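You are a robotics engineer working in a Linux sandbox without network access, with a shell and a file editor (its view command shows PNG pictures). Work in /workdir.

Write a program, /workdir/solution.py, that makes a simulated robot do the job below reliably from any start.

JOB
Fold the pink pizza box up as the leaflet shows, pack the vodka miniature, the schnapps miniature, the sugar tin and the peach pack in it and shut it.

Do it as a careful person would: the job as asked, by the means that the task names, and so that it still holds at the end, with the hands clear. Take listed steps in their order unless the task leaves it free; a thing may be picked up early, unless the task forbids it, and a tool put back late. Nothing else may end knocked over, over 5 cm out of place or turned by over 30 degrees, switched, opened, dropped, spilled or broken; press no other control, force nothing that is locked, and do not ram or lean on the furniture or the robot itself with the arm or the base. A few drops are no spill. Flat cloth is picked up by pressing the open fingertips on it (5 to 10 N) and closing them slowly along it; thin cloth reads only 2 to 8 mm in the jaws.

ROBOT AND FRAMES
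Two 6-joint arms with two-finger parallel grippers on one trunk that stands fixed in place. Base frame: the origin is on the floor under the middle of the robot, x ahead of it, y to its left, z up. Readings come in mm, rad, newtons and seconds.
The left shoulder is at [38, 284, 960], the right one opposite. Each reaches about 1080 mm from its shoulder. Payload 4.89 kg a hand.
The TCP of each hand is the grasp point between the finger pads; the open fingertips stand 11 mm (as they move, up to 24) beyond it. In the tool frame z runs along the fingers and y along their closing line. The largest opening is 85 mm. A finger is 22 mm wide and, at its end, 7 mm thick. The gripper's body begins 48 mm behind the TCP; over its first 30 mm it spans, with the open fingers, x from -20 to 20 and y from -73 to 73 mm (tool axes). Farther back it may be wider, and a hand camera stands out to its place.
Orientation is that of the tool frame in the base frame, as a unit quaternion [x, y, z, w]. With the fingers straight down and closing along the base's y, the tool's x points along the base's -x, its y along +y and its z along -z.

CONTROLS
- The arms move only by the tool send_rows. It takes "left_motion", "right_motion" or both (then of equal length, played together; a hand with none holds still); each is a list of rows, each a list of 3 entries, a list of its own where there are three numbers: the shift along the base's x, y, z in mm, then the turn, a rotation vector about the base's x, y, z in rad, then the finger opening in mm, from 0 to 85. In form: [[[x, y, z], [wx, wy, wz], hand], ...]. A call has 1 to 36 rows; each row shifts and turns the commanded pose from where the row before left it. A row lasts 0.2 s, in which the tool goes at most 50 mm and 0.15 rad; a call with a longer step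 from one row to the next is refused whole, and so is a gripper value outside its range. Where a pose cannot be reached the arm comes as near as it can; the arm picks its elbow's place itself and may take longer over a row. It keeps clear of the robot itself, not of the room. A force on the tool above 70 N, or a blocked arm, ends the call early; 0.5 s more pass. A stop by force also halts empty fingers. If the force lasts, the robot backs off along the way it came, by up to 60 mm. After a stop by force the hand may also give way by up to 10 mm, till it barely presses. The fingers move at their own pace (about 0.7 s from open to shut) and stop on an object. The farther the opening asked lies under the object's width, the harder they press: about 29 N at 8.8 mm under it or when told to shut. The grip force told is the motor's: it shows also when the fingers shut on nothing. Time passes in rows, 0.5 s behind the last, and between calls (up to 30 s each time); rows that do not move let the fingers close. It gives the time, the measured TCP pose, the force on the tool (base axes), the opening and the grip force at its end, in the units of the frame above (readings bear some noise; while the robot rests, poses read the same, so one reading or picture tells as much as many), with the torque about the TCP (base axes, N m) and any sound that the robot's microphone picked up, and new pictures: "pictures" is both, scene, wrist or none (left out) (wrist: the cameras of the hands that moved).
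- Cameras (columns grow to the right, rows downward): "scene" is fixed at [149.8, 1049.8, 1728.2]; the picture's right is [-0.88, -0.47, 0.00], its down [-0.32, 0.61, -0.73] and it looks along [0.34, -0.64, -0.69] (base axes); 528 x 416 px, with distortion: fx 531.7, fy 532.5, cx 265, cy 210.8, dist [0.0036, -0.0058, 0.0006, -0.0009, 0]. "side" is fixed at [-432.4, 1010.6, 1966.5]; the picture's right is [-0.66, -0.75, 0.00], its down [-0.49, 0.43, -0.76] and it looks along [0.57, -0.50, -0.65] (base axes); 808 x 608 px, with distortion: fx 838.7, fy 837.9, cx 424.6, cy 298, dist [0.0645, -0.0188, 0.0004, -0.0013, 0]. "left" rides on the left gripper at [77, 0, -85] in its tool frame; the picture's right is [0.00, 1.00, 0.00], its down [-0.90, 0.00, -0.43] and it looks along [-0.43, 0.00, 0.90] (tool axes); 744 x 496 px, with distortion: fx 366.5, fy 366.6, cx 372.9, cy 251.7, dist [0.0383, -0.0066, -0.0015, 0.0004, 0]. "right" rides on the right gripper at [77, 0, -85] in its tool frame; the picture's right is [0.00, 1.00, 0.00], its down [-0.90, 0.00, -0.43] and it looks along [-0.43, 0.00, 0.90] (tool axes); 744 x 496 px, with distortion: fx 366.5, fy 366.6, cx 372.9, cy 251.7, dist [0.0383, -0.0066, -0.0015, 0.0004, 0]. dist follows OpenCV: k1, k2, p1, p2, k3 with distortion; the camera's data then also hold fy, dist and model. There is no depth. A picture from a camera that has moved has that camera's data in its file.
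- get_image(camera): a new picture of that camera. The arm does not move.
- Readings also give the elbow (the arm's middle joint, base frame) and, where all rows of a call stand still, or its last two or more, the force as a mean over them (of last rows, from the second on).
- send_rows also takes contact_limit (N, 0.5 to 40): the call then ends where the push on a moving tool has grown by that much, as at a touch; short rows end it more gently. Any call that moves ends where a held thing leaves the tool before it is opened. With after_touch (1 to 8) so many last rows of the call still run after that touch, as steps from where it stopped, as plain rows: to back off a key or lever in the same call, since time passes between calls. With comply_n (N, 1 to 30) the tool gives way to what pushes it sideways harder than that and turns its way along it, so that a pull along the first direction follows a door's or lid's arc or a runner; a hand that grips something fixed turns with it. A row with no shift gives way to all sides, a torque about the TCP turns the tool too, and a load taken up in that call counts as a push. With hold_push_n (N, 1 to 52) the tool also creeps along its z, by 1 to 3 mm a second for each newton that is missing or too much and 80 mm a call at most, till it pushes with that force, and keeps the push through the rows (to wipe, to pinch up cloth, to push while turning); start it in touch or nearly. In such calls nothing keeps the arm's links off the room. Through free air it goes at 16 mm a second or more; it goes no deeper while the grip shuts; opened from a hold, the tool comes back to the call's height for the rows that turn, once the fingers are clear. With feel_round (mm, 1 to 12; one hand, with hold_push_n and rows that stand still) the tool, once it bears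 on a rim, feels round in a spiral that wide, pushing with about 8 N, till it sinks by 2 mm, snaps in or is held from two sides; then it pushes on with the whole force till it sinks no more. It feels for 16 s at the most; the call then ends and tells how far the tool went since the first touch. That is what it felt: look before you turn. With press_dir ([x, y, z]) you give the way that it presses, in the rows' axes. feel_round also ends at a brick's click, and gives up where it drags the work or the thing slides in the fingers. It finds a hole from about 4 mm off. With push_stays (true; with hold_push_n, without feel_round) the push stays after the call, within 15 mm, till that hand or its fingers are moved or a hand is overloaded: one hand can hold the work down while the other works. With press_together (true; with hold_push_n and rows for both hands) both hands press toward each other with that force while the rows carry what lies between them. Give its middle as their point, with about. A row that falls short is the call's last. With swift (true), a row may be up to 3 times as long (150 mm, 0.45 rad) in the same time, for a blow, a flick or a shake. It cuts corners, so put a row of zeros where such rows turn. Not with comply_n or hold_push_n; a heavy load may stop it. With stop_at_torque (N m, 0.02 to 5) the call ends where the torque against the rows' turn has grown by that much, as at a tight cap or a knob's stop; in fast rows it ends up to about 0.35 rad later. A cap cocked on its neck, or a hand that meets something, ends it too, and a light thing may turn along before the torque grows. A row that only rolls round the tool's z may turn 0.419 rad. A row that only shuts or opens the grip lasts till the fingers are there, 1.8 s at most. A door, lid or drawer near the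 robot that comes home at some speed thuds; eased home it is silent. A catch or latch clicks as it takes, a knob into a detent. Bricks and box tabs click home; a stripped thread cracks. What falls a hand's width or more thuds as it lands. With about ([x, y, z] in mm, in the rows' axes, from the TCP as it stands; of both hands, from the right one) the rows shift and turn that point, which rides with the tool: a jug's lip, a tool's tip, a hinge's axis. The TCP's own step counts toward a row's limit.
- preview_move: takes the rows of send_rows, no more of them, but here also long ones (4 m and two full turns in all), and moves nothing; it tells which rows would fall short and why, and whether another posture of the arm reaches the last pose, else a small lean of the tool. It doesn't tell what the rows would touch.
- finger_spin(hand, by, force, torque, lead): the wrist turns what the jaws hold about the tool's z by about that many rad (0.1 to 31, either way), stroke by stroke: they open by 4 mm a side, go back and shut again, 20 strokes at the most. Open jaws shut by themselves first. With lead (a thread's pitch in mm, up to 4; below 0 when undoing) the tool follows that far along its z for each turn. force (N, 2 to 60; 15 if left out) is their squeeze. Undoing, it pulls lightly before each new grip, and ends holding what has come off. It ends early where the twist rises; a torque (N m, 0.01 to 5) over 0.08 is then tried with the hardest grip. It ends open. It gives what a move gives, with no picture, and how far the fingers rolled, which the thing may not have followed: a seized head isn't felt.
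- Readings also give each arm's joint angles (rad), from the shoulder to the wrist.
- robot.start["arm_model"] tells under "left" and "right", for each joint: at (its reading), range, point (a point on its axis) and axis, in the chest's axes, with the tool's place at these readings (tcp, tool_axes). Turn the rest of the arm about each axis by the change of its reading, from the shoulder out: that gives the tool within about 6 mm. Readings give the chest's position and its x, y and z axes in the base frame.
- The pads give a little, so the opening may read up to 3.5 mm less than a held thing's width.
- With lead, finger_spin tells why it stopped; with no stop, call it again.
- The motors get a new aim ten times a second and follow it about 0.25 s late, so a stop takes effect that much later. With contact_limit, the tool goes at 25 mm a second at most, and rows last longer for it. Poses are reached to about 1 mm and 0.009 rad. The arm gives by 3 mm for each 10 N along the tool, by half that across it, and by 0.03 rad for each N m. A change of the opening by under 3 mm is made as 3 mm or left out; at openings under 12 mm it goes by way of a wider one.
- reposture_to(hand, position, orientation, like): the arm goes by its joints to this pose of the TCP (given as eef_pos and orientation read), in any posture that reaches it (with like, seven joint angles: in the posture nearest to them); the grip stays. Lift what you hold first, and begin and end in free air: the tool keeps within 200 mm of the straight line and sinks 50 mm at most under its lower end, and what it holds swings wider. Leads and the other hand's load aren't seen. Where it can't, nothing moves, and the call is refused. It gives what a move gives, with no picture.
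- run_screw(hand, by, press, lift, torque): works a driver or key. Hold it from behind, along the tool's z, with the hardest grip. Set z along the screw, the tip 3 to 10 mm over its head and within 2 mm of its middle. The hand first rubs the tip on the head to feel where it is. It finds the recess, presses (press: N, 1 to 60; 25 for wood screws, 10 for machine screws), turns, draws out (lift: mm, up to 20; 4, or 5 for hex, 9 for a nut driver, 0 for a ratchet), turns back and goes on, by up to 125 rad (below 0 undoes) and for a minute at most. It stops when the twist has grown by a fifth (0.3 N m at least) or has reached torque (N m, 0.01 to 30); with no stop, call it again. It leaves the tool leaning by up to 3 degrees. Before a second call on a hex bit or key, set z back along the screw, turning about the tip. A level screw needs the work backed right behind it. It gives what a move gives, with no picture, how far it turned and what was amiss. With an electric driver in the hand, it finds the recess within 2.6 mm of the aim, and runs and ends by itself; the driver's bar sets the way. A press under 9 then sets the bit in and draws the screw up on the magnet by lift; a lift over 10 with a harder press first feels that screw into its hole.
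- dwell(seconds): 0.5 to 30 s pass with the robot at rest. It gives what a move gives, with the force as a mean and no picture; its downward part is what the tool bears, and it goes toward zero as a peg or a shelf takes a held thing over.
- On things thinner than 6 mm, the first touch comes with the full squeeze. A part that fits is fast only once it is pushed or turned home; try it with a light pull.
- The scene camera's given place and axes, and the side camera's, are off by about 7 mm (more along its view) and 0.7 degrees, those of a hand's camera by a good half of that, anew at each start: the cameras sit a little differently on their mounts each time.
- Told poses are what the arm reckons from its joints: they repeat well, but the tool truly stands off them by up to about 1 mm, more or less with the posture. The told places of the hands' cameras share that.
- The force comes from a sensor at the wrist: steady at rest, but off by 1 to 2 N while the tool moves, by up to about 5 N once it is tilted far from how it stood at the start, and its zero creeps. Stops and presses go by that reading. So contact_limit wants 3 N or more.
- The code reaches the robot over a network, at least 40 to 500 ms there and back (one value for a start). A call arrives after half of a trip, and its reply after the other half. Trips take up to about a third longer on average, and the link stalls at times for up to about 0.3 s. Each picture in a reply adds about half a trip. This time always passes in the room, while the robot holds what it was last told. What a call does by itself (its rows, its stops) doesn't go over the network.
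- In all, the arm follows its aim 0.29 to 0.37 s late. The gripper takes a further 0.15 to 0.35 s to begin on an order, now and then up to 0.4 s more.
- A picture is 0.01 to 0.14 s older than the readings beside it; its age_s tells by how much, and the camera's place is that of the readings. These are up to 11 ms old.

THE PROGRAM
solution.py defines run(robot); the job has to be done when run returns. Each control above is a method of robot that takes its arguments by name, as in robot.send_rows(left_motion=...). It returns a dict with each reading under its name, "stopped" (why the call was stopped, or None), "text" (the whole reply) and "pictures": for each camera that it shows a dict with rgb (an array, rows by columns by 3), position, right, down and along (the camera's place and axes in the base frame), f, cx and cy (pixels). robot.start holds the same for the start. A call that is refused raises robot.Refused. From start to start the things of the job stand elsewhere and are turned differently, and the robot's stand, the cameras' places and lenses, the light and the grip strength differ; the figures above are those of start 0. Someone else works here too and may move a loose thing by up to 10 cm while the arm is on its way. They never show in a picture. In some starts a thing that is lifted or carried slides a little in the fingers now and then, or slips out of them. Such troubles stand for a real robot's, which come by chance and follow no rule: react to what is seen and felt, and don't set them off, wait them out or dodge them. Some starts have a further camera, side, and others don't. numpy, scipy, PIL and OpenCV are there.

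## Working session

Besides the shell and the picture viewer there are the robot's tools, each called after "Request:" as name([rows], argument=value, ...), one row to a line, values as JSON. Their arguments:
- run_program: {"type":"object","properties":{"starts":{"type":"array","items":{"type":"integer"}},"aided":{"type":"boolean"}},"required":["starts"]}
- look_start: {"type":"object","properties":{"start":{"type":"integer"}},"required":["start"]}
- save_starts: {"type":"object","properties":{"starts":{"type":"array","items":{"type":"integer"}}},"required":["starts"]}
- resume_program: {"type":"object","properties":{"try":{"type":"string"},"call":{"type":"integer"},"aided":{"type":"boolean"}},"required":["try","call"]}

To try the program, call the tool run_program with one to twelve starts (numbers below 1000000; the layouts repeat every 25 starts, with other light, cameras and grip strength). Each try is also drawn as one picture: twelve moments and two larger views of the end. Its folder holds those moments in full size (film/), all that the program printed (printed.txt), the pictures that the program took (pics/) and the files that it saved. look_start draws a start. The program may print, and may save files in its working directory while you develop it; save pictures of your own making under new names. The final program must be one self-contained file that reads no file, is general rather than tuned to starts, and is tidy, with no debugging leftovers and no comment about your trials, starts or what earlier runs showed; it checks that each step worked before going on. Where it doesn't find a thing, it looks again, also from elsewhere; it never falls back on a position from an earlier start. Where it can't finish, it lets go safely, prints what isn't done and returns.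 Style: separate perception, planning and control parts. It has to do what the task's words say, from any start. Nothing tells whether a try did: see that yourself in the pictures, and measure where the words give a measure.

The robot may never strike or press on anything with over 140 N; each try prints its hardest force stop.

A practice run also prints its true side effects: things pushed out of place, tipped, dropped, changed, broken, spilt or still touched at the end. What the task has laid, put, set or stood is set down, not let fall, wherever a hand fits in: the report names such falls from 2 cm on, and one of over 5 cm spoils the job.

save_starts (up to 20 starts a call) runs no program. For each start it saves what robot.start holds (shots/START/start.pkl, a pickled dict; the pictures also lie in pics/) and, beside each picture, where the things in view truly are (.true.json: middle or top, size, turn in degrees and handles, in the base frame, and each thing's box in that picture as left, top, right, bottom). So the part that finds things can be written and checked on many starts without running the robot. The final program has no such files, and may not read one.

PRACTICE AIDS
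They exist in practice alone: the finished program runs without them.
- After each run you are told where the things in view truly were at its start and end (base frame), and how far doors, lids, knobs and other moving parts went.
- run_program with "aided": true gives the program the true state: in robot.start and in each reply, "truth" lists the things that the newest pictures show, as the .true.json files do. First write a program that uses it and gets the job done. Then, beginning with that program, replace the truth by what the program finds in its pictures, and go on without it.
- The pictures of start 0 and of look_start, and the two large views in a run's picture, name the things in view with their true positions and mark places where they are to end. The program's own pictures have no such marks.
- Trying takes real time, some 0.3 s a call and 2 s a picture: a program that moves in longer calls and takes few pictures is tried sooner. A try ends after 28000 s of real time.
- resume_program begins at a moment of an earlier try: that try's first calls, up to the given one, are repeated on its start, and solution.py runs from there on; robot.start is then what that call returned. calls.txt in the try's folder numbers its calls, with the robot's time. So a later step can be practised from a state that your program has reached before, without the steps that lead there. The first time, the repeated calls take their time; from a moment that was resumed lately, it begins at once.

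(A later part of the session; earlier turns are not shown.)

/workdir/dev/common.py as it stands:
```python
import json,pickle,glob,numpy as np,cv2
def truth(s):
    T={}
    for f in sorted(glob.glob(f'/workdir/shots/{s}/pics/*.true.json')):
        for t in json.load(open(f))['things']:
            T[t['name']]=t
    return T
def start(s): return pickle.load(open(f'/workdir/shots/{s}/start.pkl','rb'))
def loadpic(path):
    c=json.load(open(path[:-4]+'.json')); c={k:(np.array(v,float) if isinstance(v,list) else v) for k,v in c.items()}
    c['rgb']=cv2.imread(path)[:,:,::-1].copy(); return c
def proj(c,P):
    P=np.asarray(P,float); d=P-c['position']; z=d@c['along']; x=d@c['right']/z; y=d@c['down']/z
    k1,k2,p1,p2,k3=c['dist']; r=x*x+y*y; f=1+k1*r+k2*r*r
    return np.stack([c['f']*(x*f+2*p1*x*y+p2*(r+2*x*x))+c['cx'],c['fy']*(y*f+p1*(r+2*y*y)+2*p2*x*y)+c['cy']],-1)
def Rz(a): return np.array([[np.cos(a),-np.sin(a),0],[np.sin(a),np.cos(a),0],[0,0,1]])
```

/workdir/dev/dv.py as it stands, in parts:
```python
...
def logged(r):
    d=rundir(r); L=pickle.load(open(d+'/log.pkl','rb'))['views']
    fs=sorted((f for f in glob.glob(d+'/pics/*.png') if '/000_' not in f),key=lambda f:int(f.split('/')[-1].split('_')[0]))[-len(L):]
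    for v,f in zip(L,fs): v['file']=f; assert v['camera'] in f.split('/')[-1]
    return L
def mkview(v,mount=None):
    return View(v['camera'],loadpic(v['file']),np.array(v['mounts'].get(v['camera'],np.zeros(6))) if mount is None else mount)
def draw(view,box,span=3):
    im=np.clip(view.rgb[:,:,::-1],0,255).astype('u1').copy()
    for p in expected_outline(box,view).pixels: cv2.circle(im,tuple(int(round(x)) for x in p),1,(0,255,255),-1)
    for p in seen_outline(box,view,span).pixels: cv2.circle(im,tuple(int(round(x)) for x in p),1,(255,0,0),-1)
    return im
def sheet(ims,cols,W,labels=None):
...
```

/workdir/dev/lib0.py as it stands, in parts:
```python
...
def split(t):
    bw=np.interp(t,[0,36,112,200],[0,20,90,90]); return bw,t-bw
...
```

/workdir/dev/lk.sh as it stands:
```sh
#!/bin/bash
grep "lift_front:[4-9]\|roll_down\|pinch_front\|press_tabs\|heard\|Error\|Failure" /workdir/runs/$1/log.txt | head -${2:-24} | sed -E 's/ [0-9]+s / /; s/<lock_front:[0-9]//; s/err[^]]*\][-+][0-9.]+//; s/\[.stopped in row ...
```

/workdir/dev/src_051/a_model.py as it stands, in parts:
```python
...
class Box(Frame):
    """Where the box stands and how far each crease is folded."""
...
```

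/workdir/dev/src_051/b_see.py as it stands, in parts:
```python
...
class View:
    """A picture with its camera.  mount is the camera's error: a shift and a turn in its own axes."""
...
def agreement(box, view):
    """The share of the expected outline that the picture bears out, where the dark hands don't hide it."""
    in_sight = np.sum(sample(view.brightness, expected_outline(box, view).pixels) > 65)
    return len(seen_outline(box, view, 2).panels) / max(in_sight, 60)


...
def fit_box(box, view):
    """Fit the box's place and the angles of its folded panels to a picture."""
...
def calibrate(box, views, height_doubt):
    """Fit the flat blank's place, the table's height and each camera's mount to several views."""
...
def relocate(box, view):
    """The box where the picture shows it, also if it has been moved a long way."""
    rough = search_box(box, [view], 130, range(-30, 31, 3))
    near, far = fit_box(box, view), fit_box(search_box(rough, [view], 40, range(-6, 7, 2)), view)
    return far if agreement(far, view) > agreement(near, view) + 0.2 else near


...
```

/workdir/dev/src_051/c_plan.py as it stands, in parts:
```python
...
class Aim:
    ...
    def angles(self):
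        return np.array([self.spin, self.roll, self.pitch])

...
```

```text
truly, parts that move: pink pizza box right back ear turns from 90 (shut) to 0 (open) degrees: 0 at the start, 0 to 0 on the way, 0 at the end; pink pizza box back wall turns from 90 (shut) to 0 (open) degrees: -0 at the start, -0 to -0 on the way, 0 at the end; pink pizza box right side turns from 90 (shut) to 0 (open) degrees: 0 at the start, 0 to 0 on the way, 0 at the end; pink pizza box right lid wing turns from 90 (shut) to 0 (open) degrees: 0 at the start, 0 to 0 on the way, 0 at the end; pink pizza box lid turns from 90 (shut) to 0 (open) degrees: 0 at the start, 0 to 0 on the way, -0 at the end; pink pizza box left back ear turns from 90 (shut) to 0 (open) degrees: 0 at the start, 0 to 0 on the way, 0 at the end; pink pizza box right front ear turns from 90 (shut) to 0 (open) degrees: -0 at the start, -0 to -0 on the way, 0 at the end; pink pizza box front wall turns from 90 (shut) to 0 (open) degrees: -0 at the start, -0 to -0 on the way, 0 at the end
Trying to find the blank: the views of the blank do not agree.
Trying to find the blank: the views of the blank do not agree.
Trying to find the blank: the views of the blank do not agree.
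Trying to find the blank: the views of the blank do not agree.
Not done: find the blank, fold the left side, fold the right side, fold the right front ear, fold the left front ear, lock the front wall, make room for the lid, fold the right back ear, fold the left back ear, raise the back wall, fold the right wing, fold the left wing, fold the flap, pack the vodka miniature, pack the schnapps miniature, pack the sugar tin, pack the peach pack, shut the lid.
calls 117 cpu 8

start 42: the program ran to its end; ended at 962 s after 379 calls; force stops 0; side effects: none; picture: runs/051_start42/film.png
truly, at the start (base frame, mm): pink pizza box middle [681.0, 159.0, 741.0], turned 50.0 degrees; vodka miniature middle [727.0, -121.0, 750.0], turned 147.0 degrees; pink pizza box inside top [680.0, 160.0, 743.0], turned 50.0 degrees; schnapps miniature middle [900.0, -102.0, 750.0], turned 83.0 degrees; sugar tin middle [943.0, -20.0, 750.0], turned 42.0 degrees; peach pack middle [720.0, -231.0, 750.0], turned 90.0 degrees; pink pizza box left front ear middle [691.0, -13.0, 741.0], turned to -0.0 degrees (shut 90.0, open 0.0); pink pizza box back wall middle [592.0, 234.0, 741.0], turned to -0.0 degrees (shut 90.0, open 0.0); pink pizza box right back ear middle [673.0, 330.0, 741.0], turned to 0.0 degrees (shut 90.0, open 0.0); pink pizza box right side middle [762.0, 256.0, 741.0], turned to 0.0 degrees (shut 90.0, open 0.0); pink pizza box left side middle [600.0, 62.0, 741.0], turned to 0.0 degrees (shut 90.0, open 0.0); pink pizza box left back ear middle [512.0, 137.0, 741.0], turned to 0.0 degrees (shut 90.0, open 0.0); pink pizza box lid middle [507.0, 305.0, 741.0], turned to 0.0 degrees (shut 90.0, open 0.0); pink pizza box front wall middle [771.0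, 85.0, 741.0], turned to -0.0 degrees (shut 90.0, open 0.0); pink pizza box right lid wing middle [579.0, 396.0, 741.0], turned to 0.0 degrees (shut 90.0, open 0.0); pink pizza box right front ear middle [852.0, 181.0, 741.0], turned to -0.0 degrees (shut 90.0, open 0.0)
truly, at the end (base frame, mm): pink pizza box middle [682.0, 153.0, 741.0], turned 50.0 degrees; vodka miniature middle [630.0, 153.0, 753.0], turned 140.0 degrees; pink pizza box inside top [681.0, 154.0, 743.0], turned 50.0 degrees; schnapps miniature middle [678.0, 109.0, 753.0], turned 140.0 degrees; sugar tin middle [678.0, 217.0, 753.0], turned 96.0 degrees; pink pizza box left side middle [617.0, 76.0, 766.0], turned to 89.9 degrees (shut 90.0, open 0.0); pink pizza box left lid wing middle [617.0, 83.0, 770.0], turned to 93.4 degrees (shut 90.0, open 0.0); pink pizza box left back ear middle [567.0, 154.0, 766.0], turned to 89.4 degrees (shut 90.0, open 0.0); pink pizza box left front ear middle [703.0, 41.0, 766.0], turned to 89.6 degrees (shut 90.0, open 0.0); pink pizza box lid middle [677.0, 158.0, 789.0], turned to 93.6 degrees (shut 90.0, open 0.0); pink pizza box wall top middle [750.0, 96.0, 791.0], turned to 88.3 degrees (shut 90.0, open 0.0); pink pizza box lid flap middle [743.0, 102.0, 767.0], turned to 86.2 degrees (shut 90.0, open 0.0); pink pizza box back wall middle [611.0, 213.0, 766.0], turned to 87.5 degrees (shut 90.0, open 0.0); pink pizza box inner wall middle [747.0, 99.0, 767.0], turned to 90.9 degrees (shut 90.0, open 0.0)
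truly, parts that move: pink pizza box left front ear turns from 90 (shut) to 0 (open) degrees: -0 at the start, -45.3 to 139.2 on the way, 89.6 at the end; pink pizza box back wall turns from 90 (shut) to 0 (open) degrees: -0 at the start, -0.1 to 90.6 on the way, 87.5 at the end; pink pizza box right back ear turns from 90 (shut) to 0 (open) degrees: 0 at the start, -40.7 to 153.6 on the way, 90.6 at the end; pink pizza box right side turns from 90 (shut) to 0 (open) degrees: 0 at the start, 0 to 149.8 on the way, 89.8 at the end; pink pizza box left side turns from 90 (shut) to 0 (open) degrees: 0 at the start, 0 to 150.9 on the way, 89.9 at the end; pink pizza box left back ear turns from 90 (shut) to 0 (open) degrees: 0 at the start, -45.2 to 157.1 on the way, 89.4 at the end; pink pizza box lid turns from 90 (shut) to 0 (open) degrees: 0 at the start, 0 to 93.6 on the way, 93.6 at the end; pink pizza box front wall turns from 90 (shut) to 0 (open) degrees: -0 at the start, -0 to 90 on the way, 89.4 at the end
The box is folded, packed and shut.
calls 379 cpu 27

start 44: the program ran to its end; ended at 228 s after 117 calls; force stops 0; side effects: none; picture: runs/051_start44/film.png
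truly, at the start (base frame, mm): pink pizza box middle [671.0, 263.0, 741.0], turned 36.0 degrees; vodka miniature middle [678.0, -27.0, 750.0], turned 3.0 degrees; pink pizza box inside top [670.0, 264.0, 743.0], turned 36.0 degrees; schnapps miniature middle [793.0, -112.0, 750.0], turned -17.0 degrees; sugar tin middle [936.0, 70.0, 750.0], turned -35.0 degrees; peach pack middle [912.0, -45.0, 750.0], turned -23.0 degrees; pink pizza box back wall middle [603.0, 357.0, 741.0], turned to -0.0 degrees (shut 90.0, open 0.0); pink pizza box right back ear middle [705.0, 430.0, 741.0], turned to 0.0 degrees (shut 90.0, open 0.0); pink pizza box right side middle [773.0, 337.0, 741.0], turned to 0.0 degrees (shut 90.0, open 0.0); pink pizza box lid middle [538.0, 447.0, 741.0], turned to 0.0 degrees (shut 90.0, open 0.0); pink pizza box right lid wing middle [630.0, 518.0, 741.0], turned to 0.0 degrees (shut 90.0, open 0.0); pink pizza box left back ear middle [501.0, 283.0, 741.0], turned to 0.0 degrees (shut 90.0, open 0.0); pink pizza box left side middle [569.0, 189.0, 741.0], turned to 0.0 degrees (shut 90.0, open 0.0); pink pizza box front wall middle [739.0, 169.0, 741.0], turned to -0.0 degrees (shut 90.0, open 0.0); pink pizza box right front ear middle [842.0, 242.0, 741.0], turned to -0.0 degrees (shut 90.0, open 0.0); leaflet middle [977.0, 417.0, 873.0], turned -59.0 degrees
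truly, at the end (base frame, mm): pink pizza box middle [671.0, 263.0, 742.0], turned 36.0 degrees; vodka miniature middle [678.0, -27.0, 750.0], turned 3.0 degrees; pink pizza box inside top [670.0, 264.0, 743.0], turned 36.0 degrees; schnapps miniature middle [793.0, -112.0, 750.0], turned -17.0 degrees; sugar tin middle [936.0, 70.0, 750.0], turned -35.0 degrees; peach pack middle [912.0, -45.0, 750.0], turned -23.0 degrees; pink pizza box lid flap middle [475.0, 533.0, 741.0], turned to 0.0 degrees (shut 90.0, open 0.0); pink pizza box lid middle [538.0, 447.0, 742.0], turned to -0.0 degrees (shut 90.0, open 0.0); pink pizza box left lid wing middle [442.0, 381.0, 742.0], turned to 0.0 degrees (shut 90.0, open 0.0); pink pizza box right lid wing middle [630.0, 518.0, 742.0], turned to 0.0 degrees (shut 90.0, open 0.0); pink pizza box left front ear middle [638.0, 94.0, 742.0], turned to 0.0 degrees (shut 90.0, open 0.0); pink pizza box back wall middle [603.0, 357.0, 742.0], turned to 0.0 degrees (shut 90.0, open 0.0); pink pizza box left back ear middle [501.0, 283.0, 742.0], turned to 0.0 degrees (shut 90.0, open 0.0); pink pizza box left side middle [569.0, 189.0, 742.0], turned to 0.0 degrees (shut 90.0, open 0.0); pink pizza box right back ear middle [705.0, 430.0, 742.0], turned to 0.0 degrees (shut 90.0, open 0.0)
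truly, parts that move: pink pizza box back wall turns from 90 (shut) to 0 (open) degrees: -0 at the start, -0 to -0 on the way, 0 at the end; pink pizza box right back ear turns from 90 (shut) to 0 (open) degrees: 0 at the start, 0 to 0 on the way, 0 at the end; pink pizza box right side turns from 90 (shut) to 0 (open) degrees: 0 at the start, 0 to 0 on the way, 0 at the end; pink pizza box lid turns from 90 (shut) to 0 (open) degrees: 0 at the start, 0 to 0 on the way, -0 at the end; pink pizza box right lid wing turns from 90 (shut) to 0 (open) degrees: 0 at the start, 0 to 0 on the way, 0 at the end; pink pizza box left back ear turns from 90 (shut) to 0 (open) degrees: 0 at the start, 0 to 0 on the way, 0 at the end; pink pizza box left side turns from 90 (shut) to 0 (open) degrees: 0 at the start, 0 to 0 on the way, 0 at the end; pink pizza box front wall turns from 90 (shut) to 0 (open) degrees: -0 at the start, -0 to -0 on the way, 0 at the end
Trying to find the blank: the views of the blank do not agree.
Trying to find the blank: the views of the blank do not agree.
Trying to find the blank: the views of the blank do not agree.
Trying to find the blank: the views of the blank do not agree.
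Not done: find the blank, fold the left side, fold the right side, fold the right front ear, fold the left front ear, lock the front wall, make room for the lid, fold the right back ear, fold the left back ear, raise the back wall, fold the right wing, fold the left wing, fold the flap, pack the vodka miniature, pack the schnapps miniature, pack the sugar tin, pack the peach pack, shut the lid.
calls 117 cpu 8

start 46: the program ran to its end; ended at 227 s after 117 calls; force stops 0; side effects: none; picture: runs/051_start46/film.png
truly, at the start (base frame, mm): pink pizza box middle [706.0, 195.0, 741.0], turned 52.0 degrees; vodka miniature middle [685.0, -90.0, 750.0], turned -45.0 degrees; pink pizza box inside top [704.0, 196.0, 743.0], turned 52.0 degrees; schnapps miniature middle [779.0, -239.0, 750.0], turned -142.0 degrees; sugar tin middle [855.0, -57.0, 750.0], turned -68.0 degrees; peach pack middle [1020.0, -137.0, 750.0], turned 84.0 degrees; pink pizza box right back ear middle [692.0, 366.0, 741.0], turned to 0.0 degrees (shut 90.0, open 0.0); leaflet middle [933.0, 382.0, 873.0], turned -58.0 degrees; pink pizza box right side middle [783.0, 294.0, 741.0], turned to 0.0 degrees (shut 90.0, open 0.0); pink pizza box right lid wing middle [596.0, 428.0, 741.0], turned to 0.0 degrees (shut 90.0, open 0.0); pink pizza box back wall middle [614.0, 267.0, 741.0], turned to -0.0 degrees (shut 90.0, open 0.0); pink pizza box lid middle [527.0, 335.0, 741.0], turned to 0.0 degrees (shut 90.0, open 0.0); pink pizza box right front ear middle [876.0, 222.0, 741.0], turned to -0.0 degrees (shut 90.0, open 0.0); pink pizza box front wall middle [797.0, 123.0, 741.0], turned to -0.0 degrees (shut 90.0, open 0.0); pink pizza box left back ear middle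 [537.0, 167.0, 741.0], turned to 0.0 degrees (shut 90.0, open 0.0); pink pizza box lid flap middle [443.0, 401.0, 741.0], turned to 0.0 degrees (shut 90.0, open 0.0)
truly, at the end (base frame, mm): pink pizza box middle [706.0, 195.0, 742.0], turned 52.0 degrees; vodka miniature middle [685.0, -90.0, 750.0], turned -45.0 degrees; pink pizza box inside top [704.0, 196.0, 743.0], turned 52.0 degrees; sugar tin middle [855.0, -57.0, 750.0], turned -68.0 degrees; peach pack middle [1020.0, -137.0, 750.0], turned 84.0 degrees; pink pizza box lid flap middle [443.0, 401.0, 741.0], turned to 0.0 degrees (shut 90.0, open 0.0); pink pizza box right lid wing middle [596.0, 428.0, 741.0], turned to 0.0 degrees (shut 90.0, open 0.0); pink pizza box lid middle [527.0, 335.0, 741.0], turned to -0.0 degrees (shut 90.0, open 0.0); pink pizza box left side middle [628.0, 96.0, 741.0], turned to -0.0 degrees (shut 90.0, open 0.0); pink pizza box left back ear middle [537.0, 167.0, 742.0], turned to 0.0 degrees (shut 90.0, open 0.0); pink pizza box left front ear middle [721.0, 23.0, 741.0], turned to -0.0 degrees (shut 90.0, open 0.0); pink pizza box left lid wing middle [453.0, 245.0, 741.0], turned to 0.0 degrees (shut 90.0, open 0.0)
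truly, parts that move: pink pizza box right back ear turns from 90 (shut) to 0 (open) degrees: 0 at the start, 0 to 0 on the way, 0 at the end; pink pizza box right side turns from 90 (shut) to 0 (open) degrees: 0 at the start, 0 to 0 on the way, 0 at the end; pink pizza box right lid wing turns from 90 (shut) to 0 (open) degrees: 0 at the start, 0 to 0 on the way, 0 at the end; pink pizza box back wall turns from 90 (shut) to 0 (open) degrees: -0 at the start, -0 to -0 on the way, 0 at the end; pink pizza box lid turns from 90 (shut) to 0 (open) degrees: 0 at the start, 0 to 0 on the way, -0 at the end; pink pizza box right front ear turns from 90 (shut) to 0 (open) degrees: -0 at the start, -0 to -0 on the way, -0 at the end; pink pizza box front wall turns from 90 (shut) to 0 (open) degrees: -0 at the start, -0 to -0 on the way, -0 at the end; pink pizza box left back ear turns from 90 (shut) to 0 (open) degrees: 0 at the start, 0 to 0 on the way, 0 at the end
Trying to find the blank: the views of the blank do not agree.
Trying to find the blank: the views of the blank do not agree.
Trying to find the blank: the views of the blank do not agree.
Trying to find the blank: the views of the blank do not agree.
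Not done: find the blank, fold the left side, fold the right side, fold the right front ear, fold the left front ear, lock the front wall, make room for the lid, fold the right back ear, fold the left back ear, raise the back wall, fold the right wing, fold the left wing, fold the flap, pack the vodka miniature, pack the schnapps miniature, pack the sugar tin, pack the peach pack, shut the lid.
calls 117 cpu 8

start 47: the program ran to its end; ended at 905 s after 370 calls; force stops 0; side effects: none; picture: runs/051_start47/film.png
truly, at the start (base frame, mm): pink pizza box middle [743.0, 137.0, 741.0], turned 57.0 degrees; vodka miniature middle [796.0, -129.0, 750.0], turned -129.0 degrees; pink pizza box inside top [742.0, 137.0, 743.0], turned 57.0 degrees; schnapps miniature middle [868.0, -295.0, 750.0], turned 92.0 degrees; sugar tin middle [979.0, -9.0, 750.0], turned -86.0 degrees; peach pack middle [977.0, -141.0, 750.0], turned -89.0 degrees; pink pizza box back wall middle [646.0, 200.0, 741.0], turned to -0.0 degrees (shut 90.0, open 0.0); pink pizza box left back ear middle [578.0, 94.0, 741.0], turned to 0.0 degrees (shut 90.0, open 0.0); pink pizza box lid middle [553.0, 261.0, 741.0], turned to 0.0 degrees (shut 90.0, open 0.0); pink pizza box right back ear middle [715.0, 305.0, 741.0], turned to 0.0 degrees (shut 90.0, open 0.0); pink pizza box left side middle [674.0, 31.0, 741.0], turned to 0.0 degrees (shut 90.0, open 0.0); pink pizza box right side middle [812.0, 242.0, 741.0], turned to 0.0 degrees (shut 90.0, open 0.0); pink pizza box left lid wing middle [487.0, 165.0, 741.0], turned to 0.0 degrees (shut 90.0, open 0.0); pink pizza box right lid wing middle [614.0, 360.0, 741.0], turned to 0.0 degrees (shut 90.0, open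 0.0); pink pizza box front wall middle [841.0, 73.0, 741.0], turned to -0.0 degrees (shut 90.0, open 0.0); pink pizza box lid flap middle [464.0, 319.0, 741.0], turned to 0.0 degrees (shut 90.0, open 0.0)
truly, at the end (base frame, mm): pink pizza box middle [741.0, 131.0, 741.0], turned 58.0 degrees; vodka miniature middle [688.0, 123.0, 753.0], turned -31.0 degrees; pink pizza box inside top [740.0, 131.0, 743.0], turned 58.0 degrees; schnapps miniature middle [742.0, 84.0, 753.0], turned 149.0 degrees; sugar tin middle [728.0, 192.0, 753.0], turned -28.0 degrees; peach pack middle [790.0, 160.0, 753.0], turned -32.0 degrees; pink pizza box left side middle [687.0, 45.0, 766.0], turned to 89.7 degrees (shut 90.0, open 0.0); pink pizza box left lid wing middle [687.0, 53.0, 769.0], turned to 96.9 degrees (shut 90.0, open 0.0); pink pizza box left back ear middle [627.0, 115.0, 766.0], turned to 89.4 degrees (shut 90.0, open 0.0); pink pizza box left front ear middle [777.0, 22.0, 766.0], turned to 89.6 degrees (shut 90.0, open 0.0); pink pizza box back wall middle [663.0, 180.0, 766.0], turned to 87.5 degrees (shut 90.0, open 0.0)
truly, parts that move: pink pizza box back wall turns from 90 (shut) to 0 (open) degrees: -0 at the start, -0.2 to 90.5 on the way, 87.5 at the end; pink pizza box left back ear turns from 90 (shut) to 0 (open) degrees: 0 at the start, -28.3 to 153.5 on the way, 89.4 at the end; pink pizza box lid turns from 90 (shut) to 0 (open) degrees: 0 at the start, 0 to 93.8 on the way, 93.7 at the end; pink pizza box right back ear turns from 90 (shut) to 0 (open) degrees: 0 at the start, -31.3 to 153.5 on the way, 90.2 at the end; pink pizza box left side turns from 90 (shut) to 0 (open) degrees: 0 at the start, 0 to 146.9 on the way, 89.7 at the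 end; pink pizza box right side turns from 90 (shut) to 0 (open) degrees: 0 at the start, 0 to 147.6 on the way, 89.7 at the end; pink pizza box left lid wing turns from 90 (shut) to 0 (open) degrees: 0 at the start, 0 to 164.4 on the way, 96.9 at the end; pink pizza box right lid wing turns from 90 (shut) to 0 (open) degrees: 0 at the start, 0 to 159.1 on the way, 93.7 at the end
The box is folded, packed and shut.
calls 370 cpu 25

start 48: the program ran to its end; ended at 899 s after 372 calls; force stops 0; side effects: none; picture: runs/051_start48/film.png
truly, at the start (base frame, mm): pink pizza box middle [748.0, 101.0, 741.0], turned 51.0 degrees; vodka miniature middle [864.0, -159.0, 750.0], turned 16.0 degrees; pink pizza box inside top [746.0, 102.0, 743.0], turned 51.0 degrees; schnapps miniature middle [825.0, -287.0, 750.0], turned 114.0 degrees; sugar tin middle [1000.0, -70.0, 750.0], turned 35.0 degrees; peach pack middle [987.0, -176.0, 750.0], turned -118.0 degrees; pink pizza box right lid wing middle [640.0, 336.0, 741.0], turned to 0.0 degrees (shut 90.0, open 0.0); pink pizza box right back ear middle [736.0, 271.0, 741.0], turned to 0.0 degrees (shut 90.0, open 0.0); pink pizza box lid middle [570.0, 243.0, 741.0], turned to 0.0 degrees (shut 90.0, open 0.0); pink pizza box back wall middle [657.0, 173.0, 741.0], turned to -0.0 degrees (shut 90.0, open 0.0); pink pizza box right side middle [827.0, 199.0, 741.0], turned to 0.0 degrees (shut 90.0, open 0.0); pink pizza box lid flap middle [487.0, 310.0, 741.0], turned to 0.0 degrees (shut 90.0, open 0.0); pink pizza box left lid wing middle [495.0, 154.0, 741.0], turned to 0.0 degrees (shut 90.0, open 0.0); pink pizza box left back ear middle [578.0, 75.0, 741.0], turned to 0.0 degrees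 (shut 90.0, open 0.0); leaflet middle [1006.0, 353.0, 873.0], turned -60.0 degrees; pink pizza box left side middle [669.0, 2.0, 741.0], turned to 0.0 degrees (shut 90.0, open 0.0)
truly, at the end (base frame, mm): pink pizza box middle [745.0, 98.0, 741.0], turned 52.0 degrees; vodka miniature middle [690.0, 94.0, 753.0], turned -38.0 degrees; pink pizza box inside top [744.0, 100.0, 743.0], turned 52.0 degrees; schnapps miniature middle [738.0, 52.0, 753.0], turned 142.0 degrees; sugar tin middle [735.0, 155.0, 753.0], turned 73.0 degrees; peach pack middle [793.0, 118.0, 753.0], turned -38.0 degrees; pink pizza box left side middle [682.0, 18.0, 766.0], turned to 89.4 degrees (shut 90.0, open 0.0); pink pizza box left lid wing middle [684.0, 27.0, 770.0], turned to 97.2 degrees (shut 90.0, open 0.0); pink pizza box left back ear middle [630.0, 95.0, 766.0], turned to 89.4 degrees (shut 90.0, open 0.0); pink pizza box left front ear middle [770.0, -13.0, 766.0], turned to 89.6 degrees (shut 90.0, open 0.0); pink pizza box back wall middle [672.0, 156.0, 766.0], turned to 87.5 degrees (shut 90.0, open 0.0); pink pizza box lid middle [740.0, 103.0, 789.0], turned to 93.6 degrees (shut 90.0, open 0.0)
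truly, parts that move: pink pizza box right lid wing turns from 90 (shut) to 0 (open) degrees: 0 at the start, 0 to 160.4 on the way, 94.6 at the end; pink pizza box right back ear turns from 90 (shut) to 0 (open) degrees: 0 at the start, -42.1 to 153 on the way, 89.9 at the end; pink pizza box lid turns from 90 (shut) to 0 (open) degrees: 0 at the start, 0 to 93.6 on the way, 93.6 at the end; pink pizza box back wall turns from 90 (shut) to 0 (open) degrees: -0 at the start, -0.1 to 90.5 on the way, 87.5 at the end; pink pizza box right side turns from 90 (shut) to 0 (open) degrees: 0 at the start, 0 to 150.2 on the way, 90.3 at the end; pink pizza box lid flap turns from 90 (shut) to 0 (open) degrees: 0 at the start, 0 to 128.5 on the way, 86.1 at the end; pink pizza box left lid wing turns from 90 (shut) to 0 (open) degrees: 0 at the start, 0 to 165.4 on the way, 97.2 at the end; pink pizza box left back ear turns from 90 (shut) to 0 (open) degrees: 0 at the start, -31.1 to 155.4 on the way, 89.4 at the end
The box is folded, packed and shut.
calls 372 cpu 26

start 49: the program ran to its end; ended at 914 s after 380 calls; force stops 0; side effects: none; picture: runs/051_start49/film.png
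truly, at the start (base frame, mm): pink pizza box middle [563.0, 278.0, 741.0], turned 41.0 degrees; vodka miniature middle [598.0, -5.0, 750.0], turned -74.0 degrees; pink pizza box inside top [562.0, 280.0, 743.0], turned 41.0 degrees; schnapps miniature middle [719.0, -121.0, 750.0], turned 34.0 degrees; sugar tin middle [847.0, 168.0, 750.0], turned 134.0 degrees; peach pack middle [842.0, 54.0, 750.0], turned -150.0 degrees; pink pizza box right side middle [658.0, 362.0, 741.0], turned to 0.0 degrees (shut 90.0, open 0.0); pink pizza box back wall middle [486.0, 366.0, 741.0], turned to -0.0 degrees (shut 90.0, open 0.0); pink pizza box right back ear middle [581.0, 448.0, 741.0], turned to 0.0 degrees (shut 90.0, open 0.0); pink pizza box front wall middle [640.0, 191.0, 741.0], turned to -0.0 degrees (shut 90.0, open 0.0); pink pizza box right front ear middle [735.0, 273.0, 741.0], turned to -0.0 degrees (shut 90.0, open 0.0); pink pizza box wall top middle [658.0, 170.0, 741.0], turned to -0.0 degrees (shut 90.0, open 0.0); pink pizza box left side middle [469.0, 195.0, 741.0], turned to 0.0 degrees (shut 90.0, open 0.0); pink pizza box inner wall middle [677.0, 149.0, 741.0], turned to 0.0 degrees (shut 90.0, open 0.0); leaflet middle [842.0, 469.0, 873.0], turned -57.0 degrees; pink pizza box left back ear middle [392.0, 282.0, 741.0], turned to 0.0 degrees (shut 90.0, open 0.0)
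truly, at the end (base frame, mm): pink pizza box middle [628.0, 198.0, 741.0], turned 41.0 degrees; vodka miniature middle [574.0, 204.0, 753.0], turned -50.0 degrees; pink pizza box inside top [627.0, 200.0, 743.0], turned 41.0 degrees; schnapps miniature middle [616.0, 155.0, 753.0], turned 131.0 degrees; sugar tin middle [635.0, 260.0, 753.0], turned 166.0 degrees; peach pack middle [684.0, 211.0, 753.0], turned 131.0 degrees; pink pizza box left side middle [551.0, 132.0, 766.0], turned to 89.8 degrees (shut 90.0, open 0.0); pink pizza box left front ear middle [630.0, 84.0, 766.0], turned to 89.6 degrees (shut 90.0, open 0.0); pink pizza box left lid wing middle [552.0, 139.0, 770.0], turned to 92.9 degrees (shut 90.0, open 0.0); pink pizza box wall top middle [685.0, 131.0, 791.0], turned to 87.5 degrees (shut 90.0, open 0.0); pink pizza box left back ear middle [514.0, 217.0, 766.0], turned to 89.4 degrees (shut 90.0, open 0.0); pink pizza box front wall middle [687.0, 129.0, 766.0], turned to 89.4 degrees (shut 90.0, open 0.0); pink pizza box inner wall middle [683.0, 134.0, 767.0], turned to 91.7 degrees (shut 90.0, open 0.0); pink pizza box lid flap middle [680.0, 137.0, 768.0], turned to 86.4 degrees (shut 90.0, open 0.0); pink pizza box right back ear middle [626.0, 314.0, 766.0], turned to 89.4 degrees (shut 90.0, open 0.0); pink pizza box lid middle [623.0, 204.0, 789.0], turned to 93.3 degrees (shut 90.0, open 0.0)
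truly, parts that move: pink pizza box right side turns from 90 (shut) to 0 (open) degrees: 0 at the start, 0 to 149.6 on the way, 89.9 at the end; pink pizza box back wall turns from 90 (shut) to 0 (open) degrees: -0 at the start, -0.3 to 90.5 on the way, 87.5 at the end; pink pizza box right back ear turns from 90 (shut) to 0 (open) degrees: 0 at the start, -39.9 to 153.1 on the way, 89.4 at the end; pink pizza box front wall turns from 90 (shut) to 0 (open) degrees: -0 at the start, -0 to 90 on the way, 89.4 at the end; pink pizza box right front ear turns from 90 (shut) to 0 (open) degrees: -0 at the start, -39.9 to 137.5 on the way, 89.6 at the end; pink pizza box wall top turns from 90 (shut) to 0 (open) degrees: -0 at the start, -0 to 96.6 on the way, 87.5 at the end; pink pizza box left side turns from 90 (shut) to 0 (open) degrees: 0 at the start, 0 to 148.5 on the way, 89.8 at the end; pink pizza box inner wall turns from 90 (shut) to 0 (open) degrees: 0 at the start, 0 to 109.9 on the way, 91.7 at the end
The box is folded, packed and shut.
calls 380 cpu 28
```

```bash
cd /workdir; cat dev/dv.py; dev/lk.sh 051_start32 12; ls runs/051_start41/pics | grep png | tail -14 | tr '\n' ' '; grep -m3 "park\|touch_down:3" runs/051_start41/log.txt | cut -c1-150;  sed -n 29,33p runs/051_start41/log.txt | cut -c1-150
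```

```text
import sys,glob,pickle,json
sys.path.insert(0,'/workdir/dev')
from common import *
for f in sorted(glob.glob('/workdir/src/*.py')): exec(compile(open(f).read(),f,'exec'))
np.set_printoptions(precision=1,suppress=True,linewidth=200)
def rundir(r): return '/workdir/runs/'+r if '_' in r else sorted(glob.glob('/workdir/runs/'+r+'*'))[-1]
def logged(r):
    d=rundir(r); L=pickle.load(open(d+'/log.pkl','rb'))['views']
    fs=sorted((f for f in glob.glob(d+'/pics/*.png') if '/000_' not in f),key=lambda f:int(f.split('/')[-1].split('_')[0]))[-len(L):]
    for v,f in zip(L,fs): v['file']=f; assert v['camera'] in f.split('/')[-1]
    return L
def mkview(v,mount=None):
    return View(v['camera'],loadpic(v['file']),np.array(v['mounts'].get(v['camera'],np.zeros(6))) if mount is None else mount)
def draw(view,box,span=3):
    im=np.clip(view.rgb[:,:,::-1],0,255).astype('u1').copy()
    for p in expected_outline(box,view).pixels: cv2.circle(im,tuple(int(round(x)) for x in p),1,(0,255,255),-1)
    for p in seen_outline(box,view,span).pixels: cv2.circle(im,tuple(int(round(x)) for x in p),1,(255,0,0),-1)
    return im
def sheet(ims,cols,W,labels=None):
    Hh=W*2//3; out=[]
    for i,im in enumerate(ims):
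        k=min(W/im.shape[1],Hh/im.shape[0]); im=cv2.resize(im,None,fx=k,fy=k,interpolation=cv2.INTER_AREA)[:Hh,:W]
        c=np.zeros((Hh,W,3),'u1'); c[:im.shape[0],:im.shape[1]]=im
        if labels: cv2.putText(c,str(labels[i]),(4,14),0,0.45,(0,255,0))
        out.append(c)
    while len(out)%cols: out.append(np.zeros((Hh,W,3),'u1'))
    cv2.imwrite('/workdir/dev/m.png',np.vstack([np.hstack(out[i:i+cols]) for i in range(0,len(out),cols)]))
122 lift_front:4 R[-0.5 -88.3 75. ] p1 g85.1 F[-1.3 -3.2 0.8]  LS=88 FW=30 WT=54 IW=13
123 lift_front:5 R[-0.4 -82.1 80.1] p1 g48.8 F[0.3 -2.1 -0.1]  LS=87 RS=85 LFE=84 RFE=82 FW=45 WT=64 IW=9
124 lift_front:6 R[-0. -151.9 62. ] p4 g48.4 F[0.3 0.3 -0.1]  LFE=83 RFE=81 FW=20 WT=33 IW=1
127 roll_down:8 R[0.5 -204.9 41.1] p5 g0.0 F[-0.2 -0.1 0.2] 
128 roll_down:10 R[0.9 -59.7 57.4] p0 g0.0 F[1. 1.9 5.4]  LS=88 RS=88 LFE=88 RFE=88 FW=73 WT=88 IW=13
129 roll_down:10 R[0.9 -59.7 57. ] p0 g0.0 F[1.1 1.8 4.9] 
130 roll_down:10 R[0.2 -83.9 51.1] p0 g54.7/3 F[-0.4 -2.4 6.1]  LS=89 LFE=86 RFE=85 FW=50 WT=87 IW=4
131 roll_down:10 R[0.6 -85.8 47.3] p1 g34.0/37 F[-12.1 3.2 50.7]  LS=91 RS=91 LFE=88 RFE=88 FW=55 WT=110 IW=-1
132 roll_down:12 R[0.4 -86.2 74.4] p0 g48.1 F[0.2 0.4 0. ]  LS=89 RS=87 LFE=85 RFE=84 FW=45 WT=69 IW=2
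140 roll_down:8 R[-0.5 -204.4 41.1] p5 g0.0 F[-0.3 0.2 0.2] 
141 roll_down:10 R[0.1 -60.9 55.4] p-0 g0.0 F[0.1 0.2 0.3]  LS=87 RS=85 LFE=84 RFE=81
142 roll_down:10 R[0.1 -60.9 55.4] p-0 g0.0 F[0.2 0.1 0. ] 
109_scene.png 110_left.png 111_right.png 113_right.png 116_right.png 118_right.png 120_right.png 123_right.png 126_left.png 129_left.png 131_left.png 133_left.png 136_left.png 142_scene.png 4 6s park:9<survey:10 L[73.1 502.6 200.7] p0 g85.0 F[0.2 0.1 0. ] err[3.3 -6. -0.9]+0.2
15 26s park:9<survey:10 R[-451.9 -63.1 200.5] p0 g85.0 F[0.6 0.1 0.3] err[3.6 -5.8 -0.9]+0.3
28 52s touch_down:3<survey:14 L[0.4 0. 2.2] p-0 g0.0 F[-0.1 0.4 1.5] err[3.7 -5.8 -0.9]+0.3
28 52s touch_down:3<survey:14 L[0.4 0. 2.2] p-0 g0.0 F[-0.1 0.4 1.5] err[3.7 -5.8 -0.9]+0.3
29 57s park:9<survey:15 L[71.8 502.9 199.6] p0 g84.7 F[-0.5 -0.3 0.2] err[3.6 -5.8 -0.1]+0.3
30 0s survey:16 PIC scene err[3.6 -5.8 -0.1]+0.3
31 0s survey:2 PIC scene err[-0.3 0.8 -0.1]+0.1
32 0s survey:2 PIC left err[-0.3 0.8 -0.1]+0.1
```

```bash
cd /workdir/dev && cat > t_x.py <<'E'
from dv import *
for d in sorted(glob.glob('/workdir/runs/051*')):
    r=d.split('/')[-1]; L=logged(r)
    for v in [v for v in L if any('lift_front' in t for t in v['tag']) and 'look:2' in v['tag']][:1]:
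        view=mkview(v); b=Box(np.array(v['origin']),v['yaw'],v['angles']); f=fit_box(b,view)
        print(r,[round(v['true'][2][k]) for k in('front wall','wall top','inner wall')],[round(f.angles[k]) for k in('front wall','wall top','inner wall')])
E
cat > t_y.py <<'E'
from dv import *
ims=[];lab=[]
for s in (41,44,46):
    L=pickle.load(open(f'/workdir/runs/051_start{s}/log.pkl','rb'))['views'][-11:]
    fs=sorted(glob.glob(f'/workdir/runs/051_start{s}/pics/*.png'))[-11:]
    views=[View(v['camera'],loadpic(f)) for v,f in zip(L,fs)]
    b,m=calibrate(Box(np.array(L[-1]['origin']),L[-1]['yaw']),views,0.3)
    a=[agreement(b,v) for v in views]; print(s,[round(x,2) for x in map(float,a)])
    k=int(np.argmin(a)); ims.append(draw(views[k],b)); lab.append(f'{s} {k}')
sheet(ims,3,420,lab)
E
python3 t_x.py; python3 t_y.py
```

```text
051_start27 [33, 16, 2] [33, 20, -2]
051_start32 [20, 33, 1] [22, 28, 5]
051_start37 [22, 28, 4] [22, 28, 4]
051_start39 [22, 29, 1] [23, 27, 3]
051_start40 [22, 29, 1] [23, 27, 3]
051_start42 [19, 32, 1] [20, 28, 5]
051_start47 [20, 32, 1] [23, 29, 5]
051_start48 [23, 28, 1] [23, 26, 3]
051_start49 [19, 30, 1] [20, 27, 4]
41 [0.99, 0.99, 0.91, 0.92, 0.99, 0.93, 1.01, 0.95, 0.95, 0.96, 0.23]
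44 [0.99, 0.99, 0.97, 0.95, 0.94, 0.84, 0.98, 0.96, 0.93, 0.98, 0.13]
46 [0.98, 0.99, 0.94, 0.95, 0.98, 0.86, 0.98, 0.9, 0.93, 0.98, 0.32]
```

View /workdir/dev/m.png

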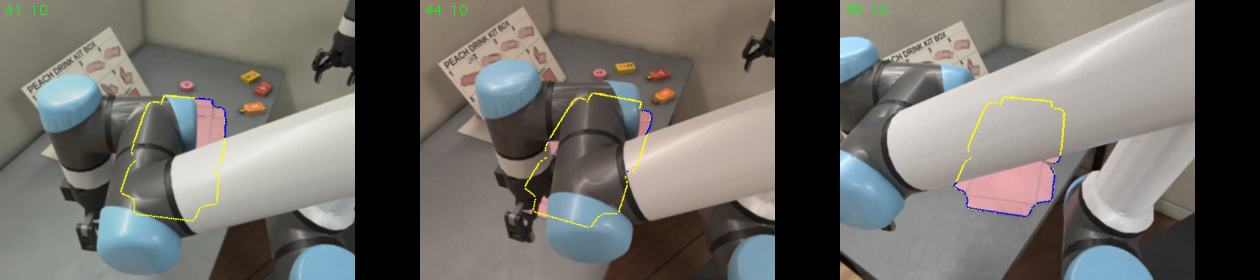

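```bash
cd /workdir/dev && cat > t_x.py <<'E'
from dv import *
for d in sorted(glob.glob('/workdir/runs/051*')+glob.glob('/workdir/runs/042*')):
    r=d.split('/')[-1]
    try: L=logged(r)
    except AssertionError: continue
    o=[]
    for v in L:
        if any('put_down' in t for t in v['tag']):
            view=mkview(v); b=Box(np.array(v['origin']),v['yaw'],v['angles']); f=relocate(b,view)
            o.append(f"{v['camera'][0]}{agreement(f,view):.2f}/{np.linalg.norm(f.origin-b.origin):.0f}"+(f"/e{np.linalg.norm((f.origin-v['true'][0])[:2]):.1f}" if v['camera']!='scene' else ''))
    if o: print(r,*o)
print([tuple(int(x) for x in start(i)['pictures']['scene']['position']) for i in range(25)])
E
python3 t_x.py
```

```text
042_start25 s0.70/2 s0.74/3 s0.72/3 s0.76/3 s0.73/3
042_start28 s0.78/1 s0.76/2 s0.79/2 s0.75/2
042_start29 s0.10/2 s0.10/3 s0.16/2 s0.13/2
042_start30 s0.99/0 s0.97/0 s0.97/1 s0.90/1
042_start33 s0.96/2 s0.92/3 s0.92/2 s0.85/2
042_start34 s0.84/6 s0.89/5 s0.87/5 s0.73/4
042_start35 s0.95/1 s0.98/6 s0.90/9 r0.62/8/e0.7 s0.89/0
042_start39 s0.99/4 s0.99/3 s0.86/4 s0.94/4
042_start40 s1.05/0 s1.02/1 s1.04/2 s0.95/2
042_start43 s0.95/5 s0.94/5 s0.58/4 s0.50/5
051_start27 s0.92/3 s0.98/8 s0.88/8 s0.89/8
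051_start37 s0.92/14 r0.63/4/e5.7 s1.00/10 r0.86/1/e2.4 s0.95/15 r0.68/1/e0.7 s0.85/13 r0.77/1/e1.4
051_start39 s1.00/4 s0.98/4 s0.86/4 s0.94/4
051_start40 s1.03/1 s1.02/2 s1.04/1 s0.92/1
051_start42 s0.60/7 s0.67/5 s0.60/5 s0.57/4
051_start47 s0.94/5 s0.88/7 s0.92/6 s0.85/6
051_start48 s0.77/0 s0.96/1 s0.99/1 s0.92/1
051_start49 s1.32/2 s1.47/4 s1.34/3 s1.17/3
[(149, 1049, 1728), (96, 664, 1535), (591, 769, 1551), (770, 762, 1684), (41, 640, 1420), (91, 735, 1405), (9, 825, 1446), (818, 671, 1692), (-30, 694, 1377), (651, 965, 1575), (45, 572, 1403), (578, 697, 1627), (693, 846, 1671), (691, 885, 1470), (888, 581, 1687), (165, 772, 1473), (755, 775, 1619), (-215, 778, 1628), (95, 578, 1415), (1239, 47, 1700), (549, 856, 1417), (91, 698, 1435), (126, 669, 1387), (682, 651, 1643), (107, 968, 1908)]
```

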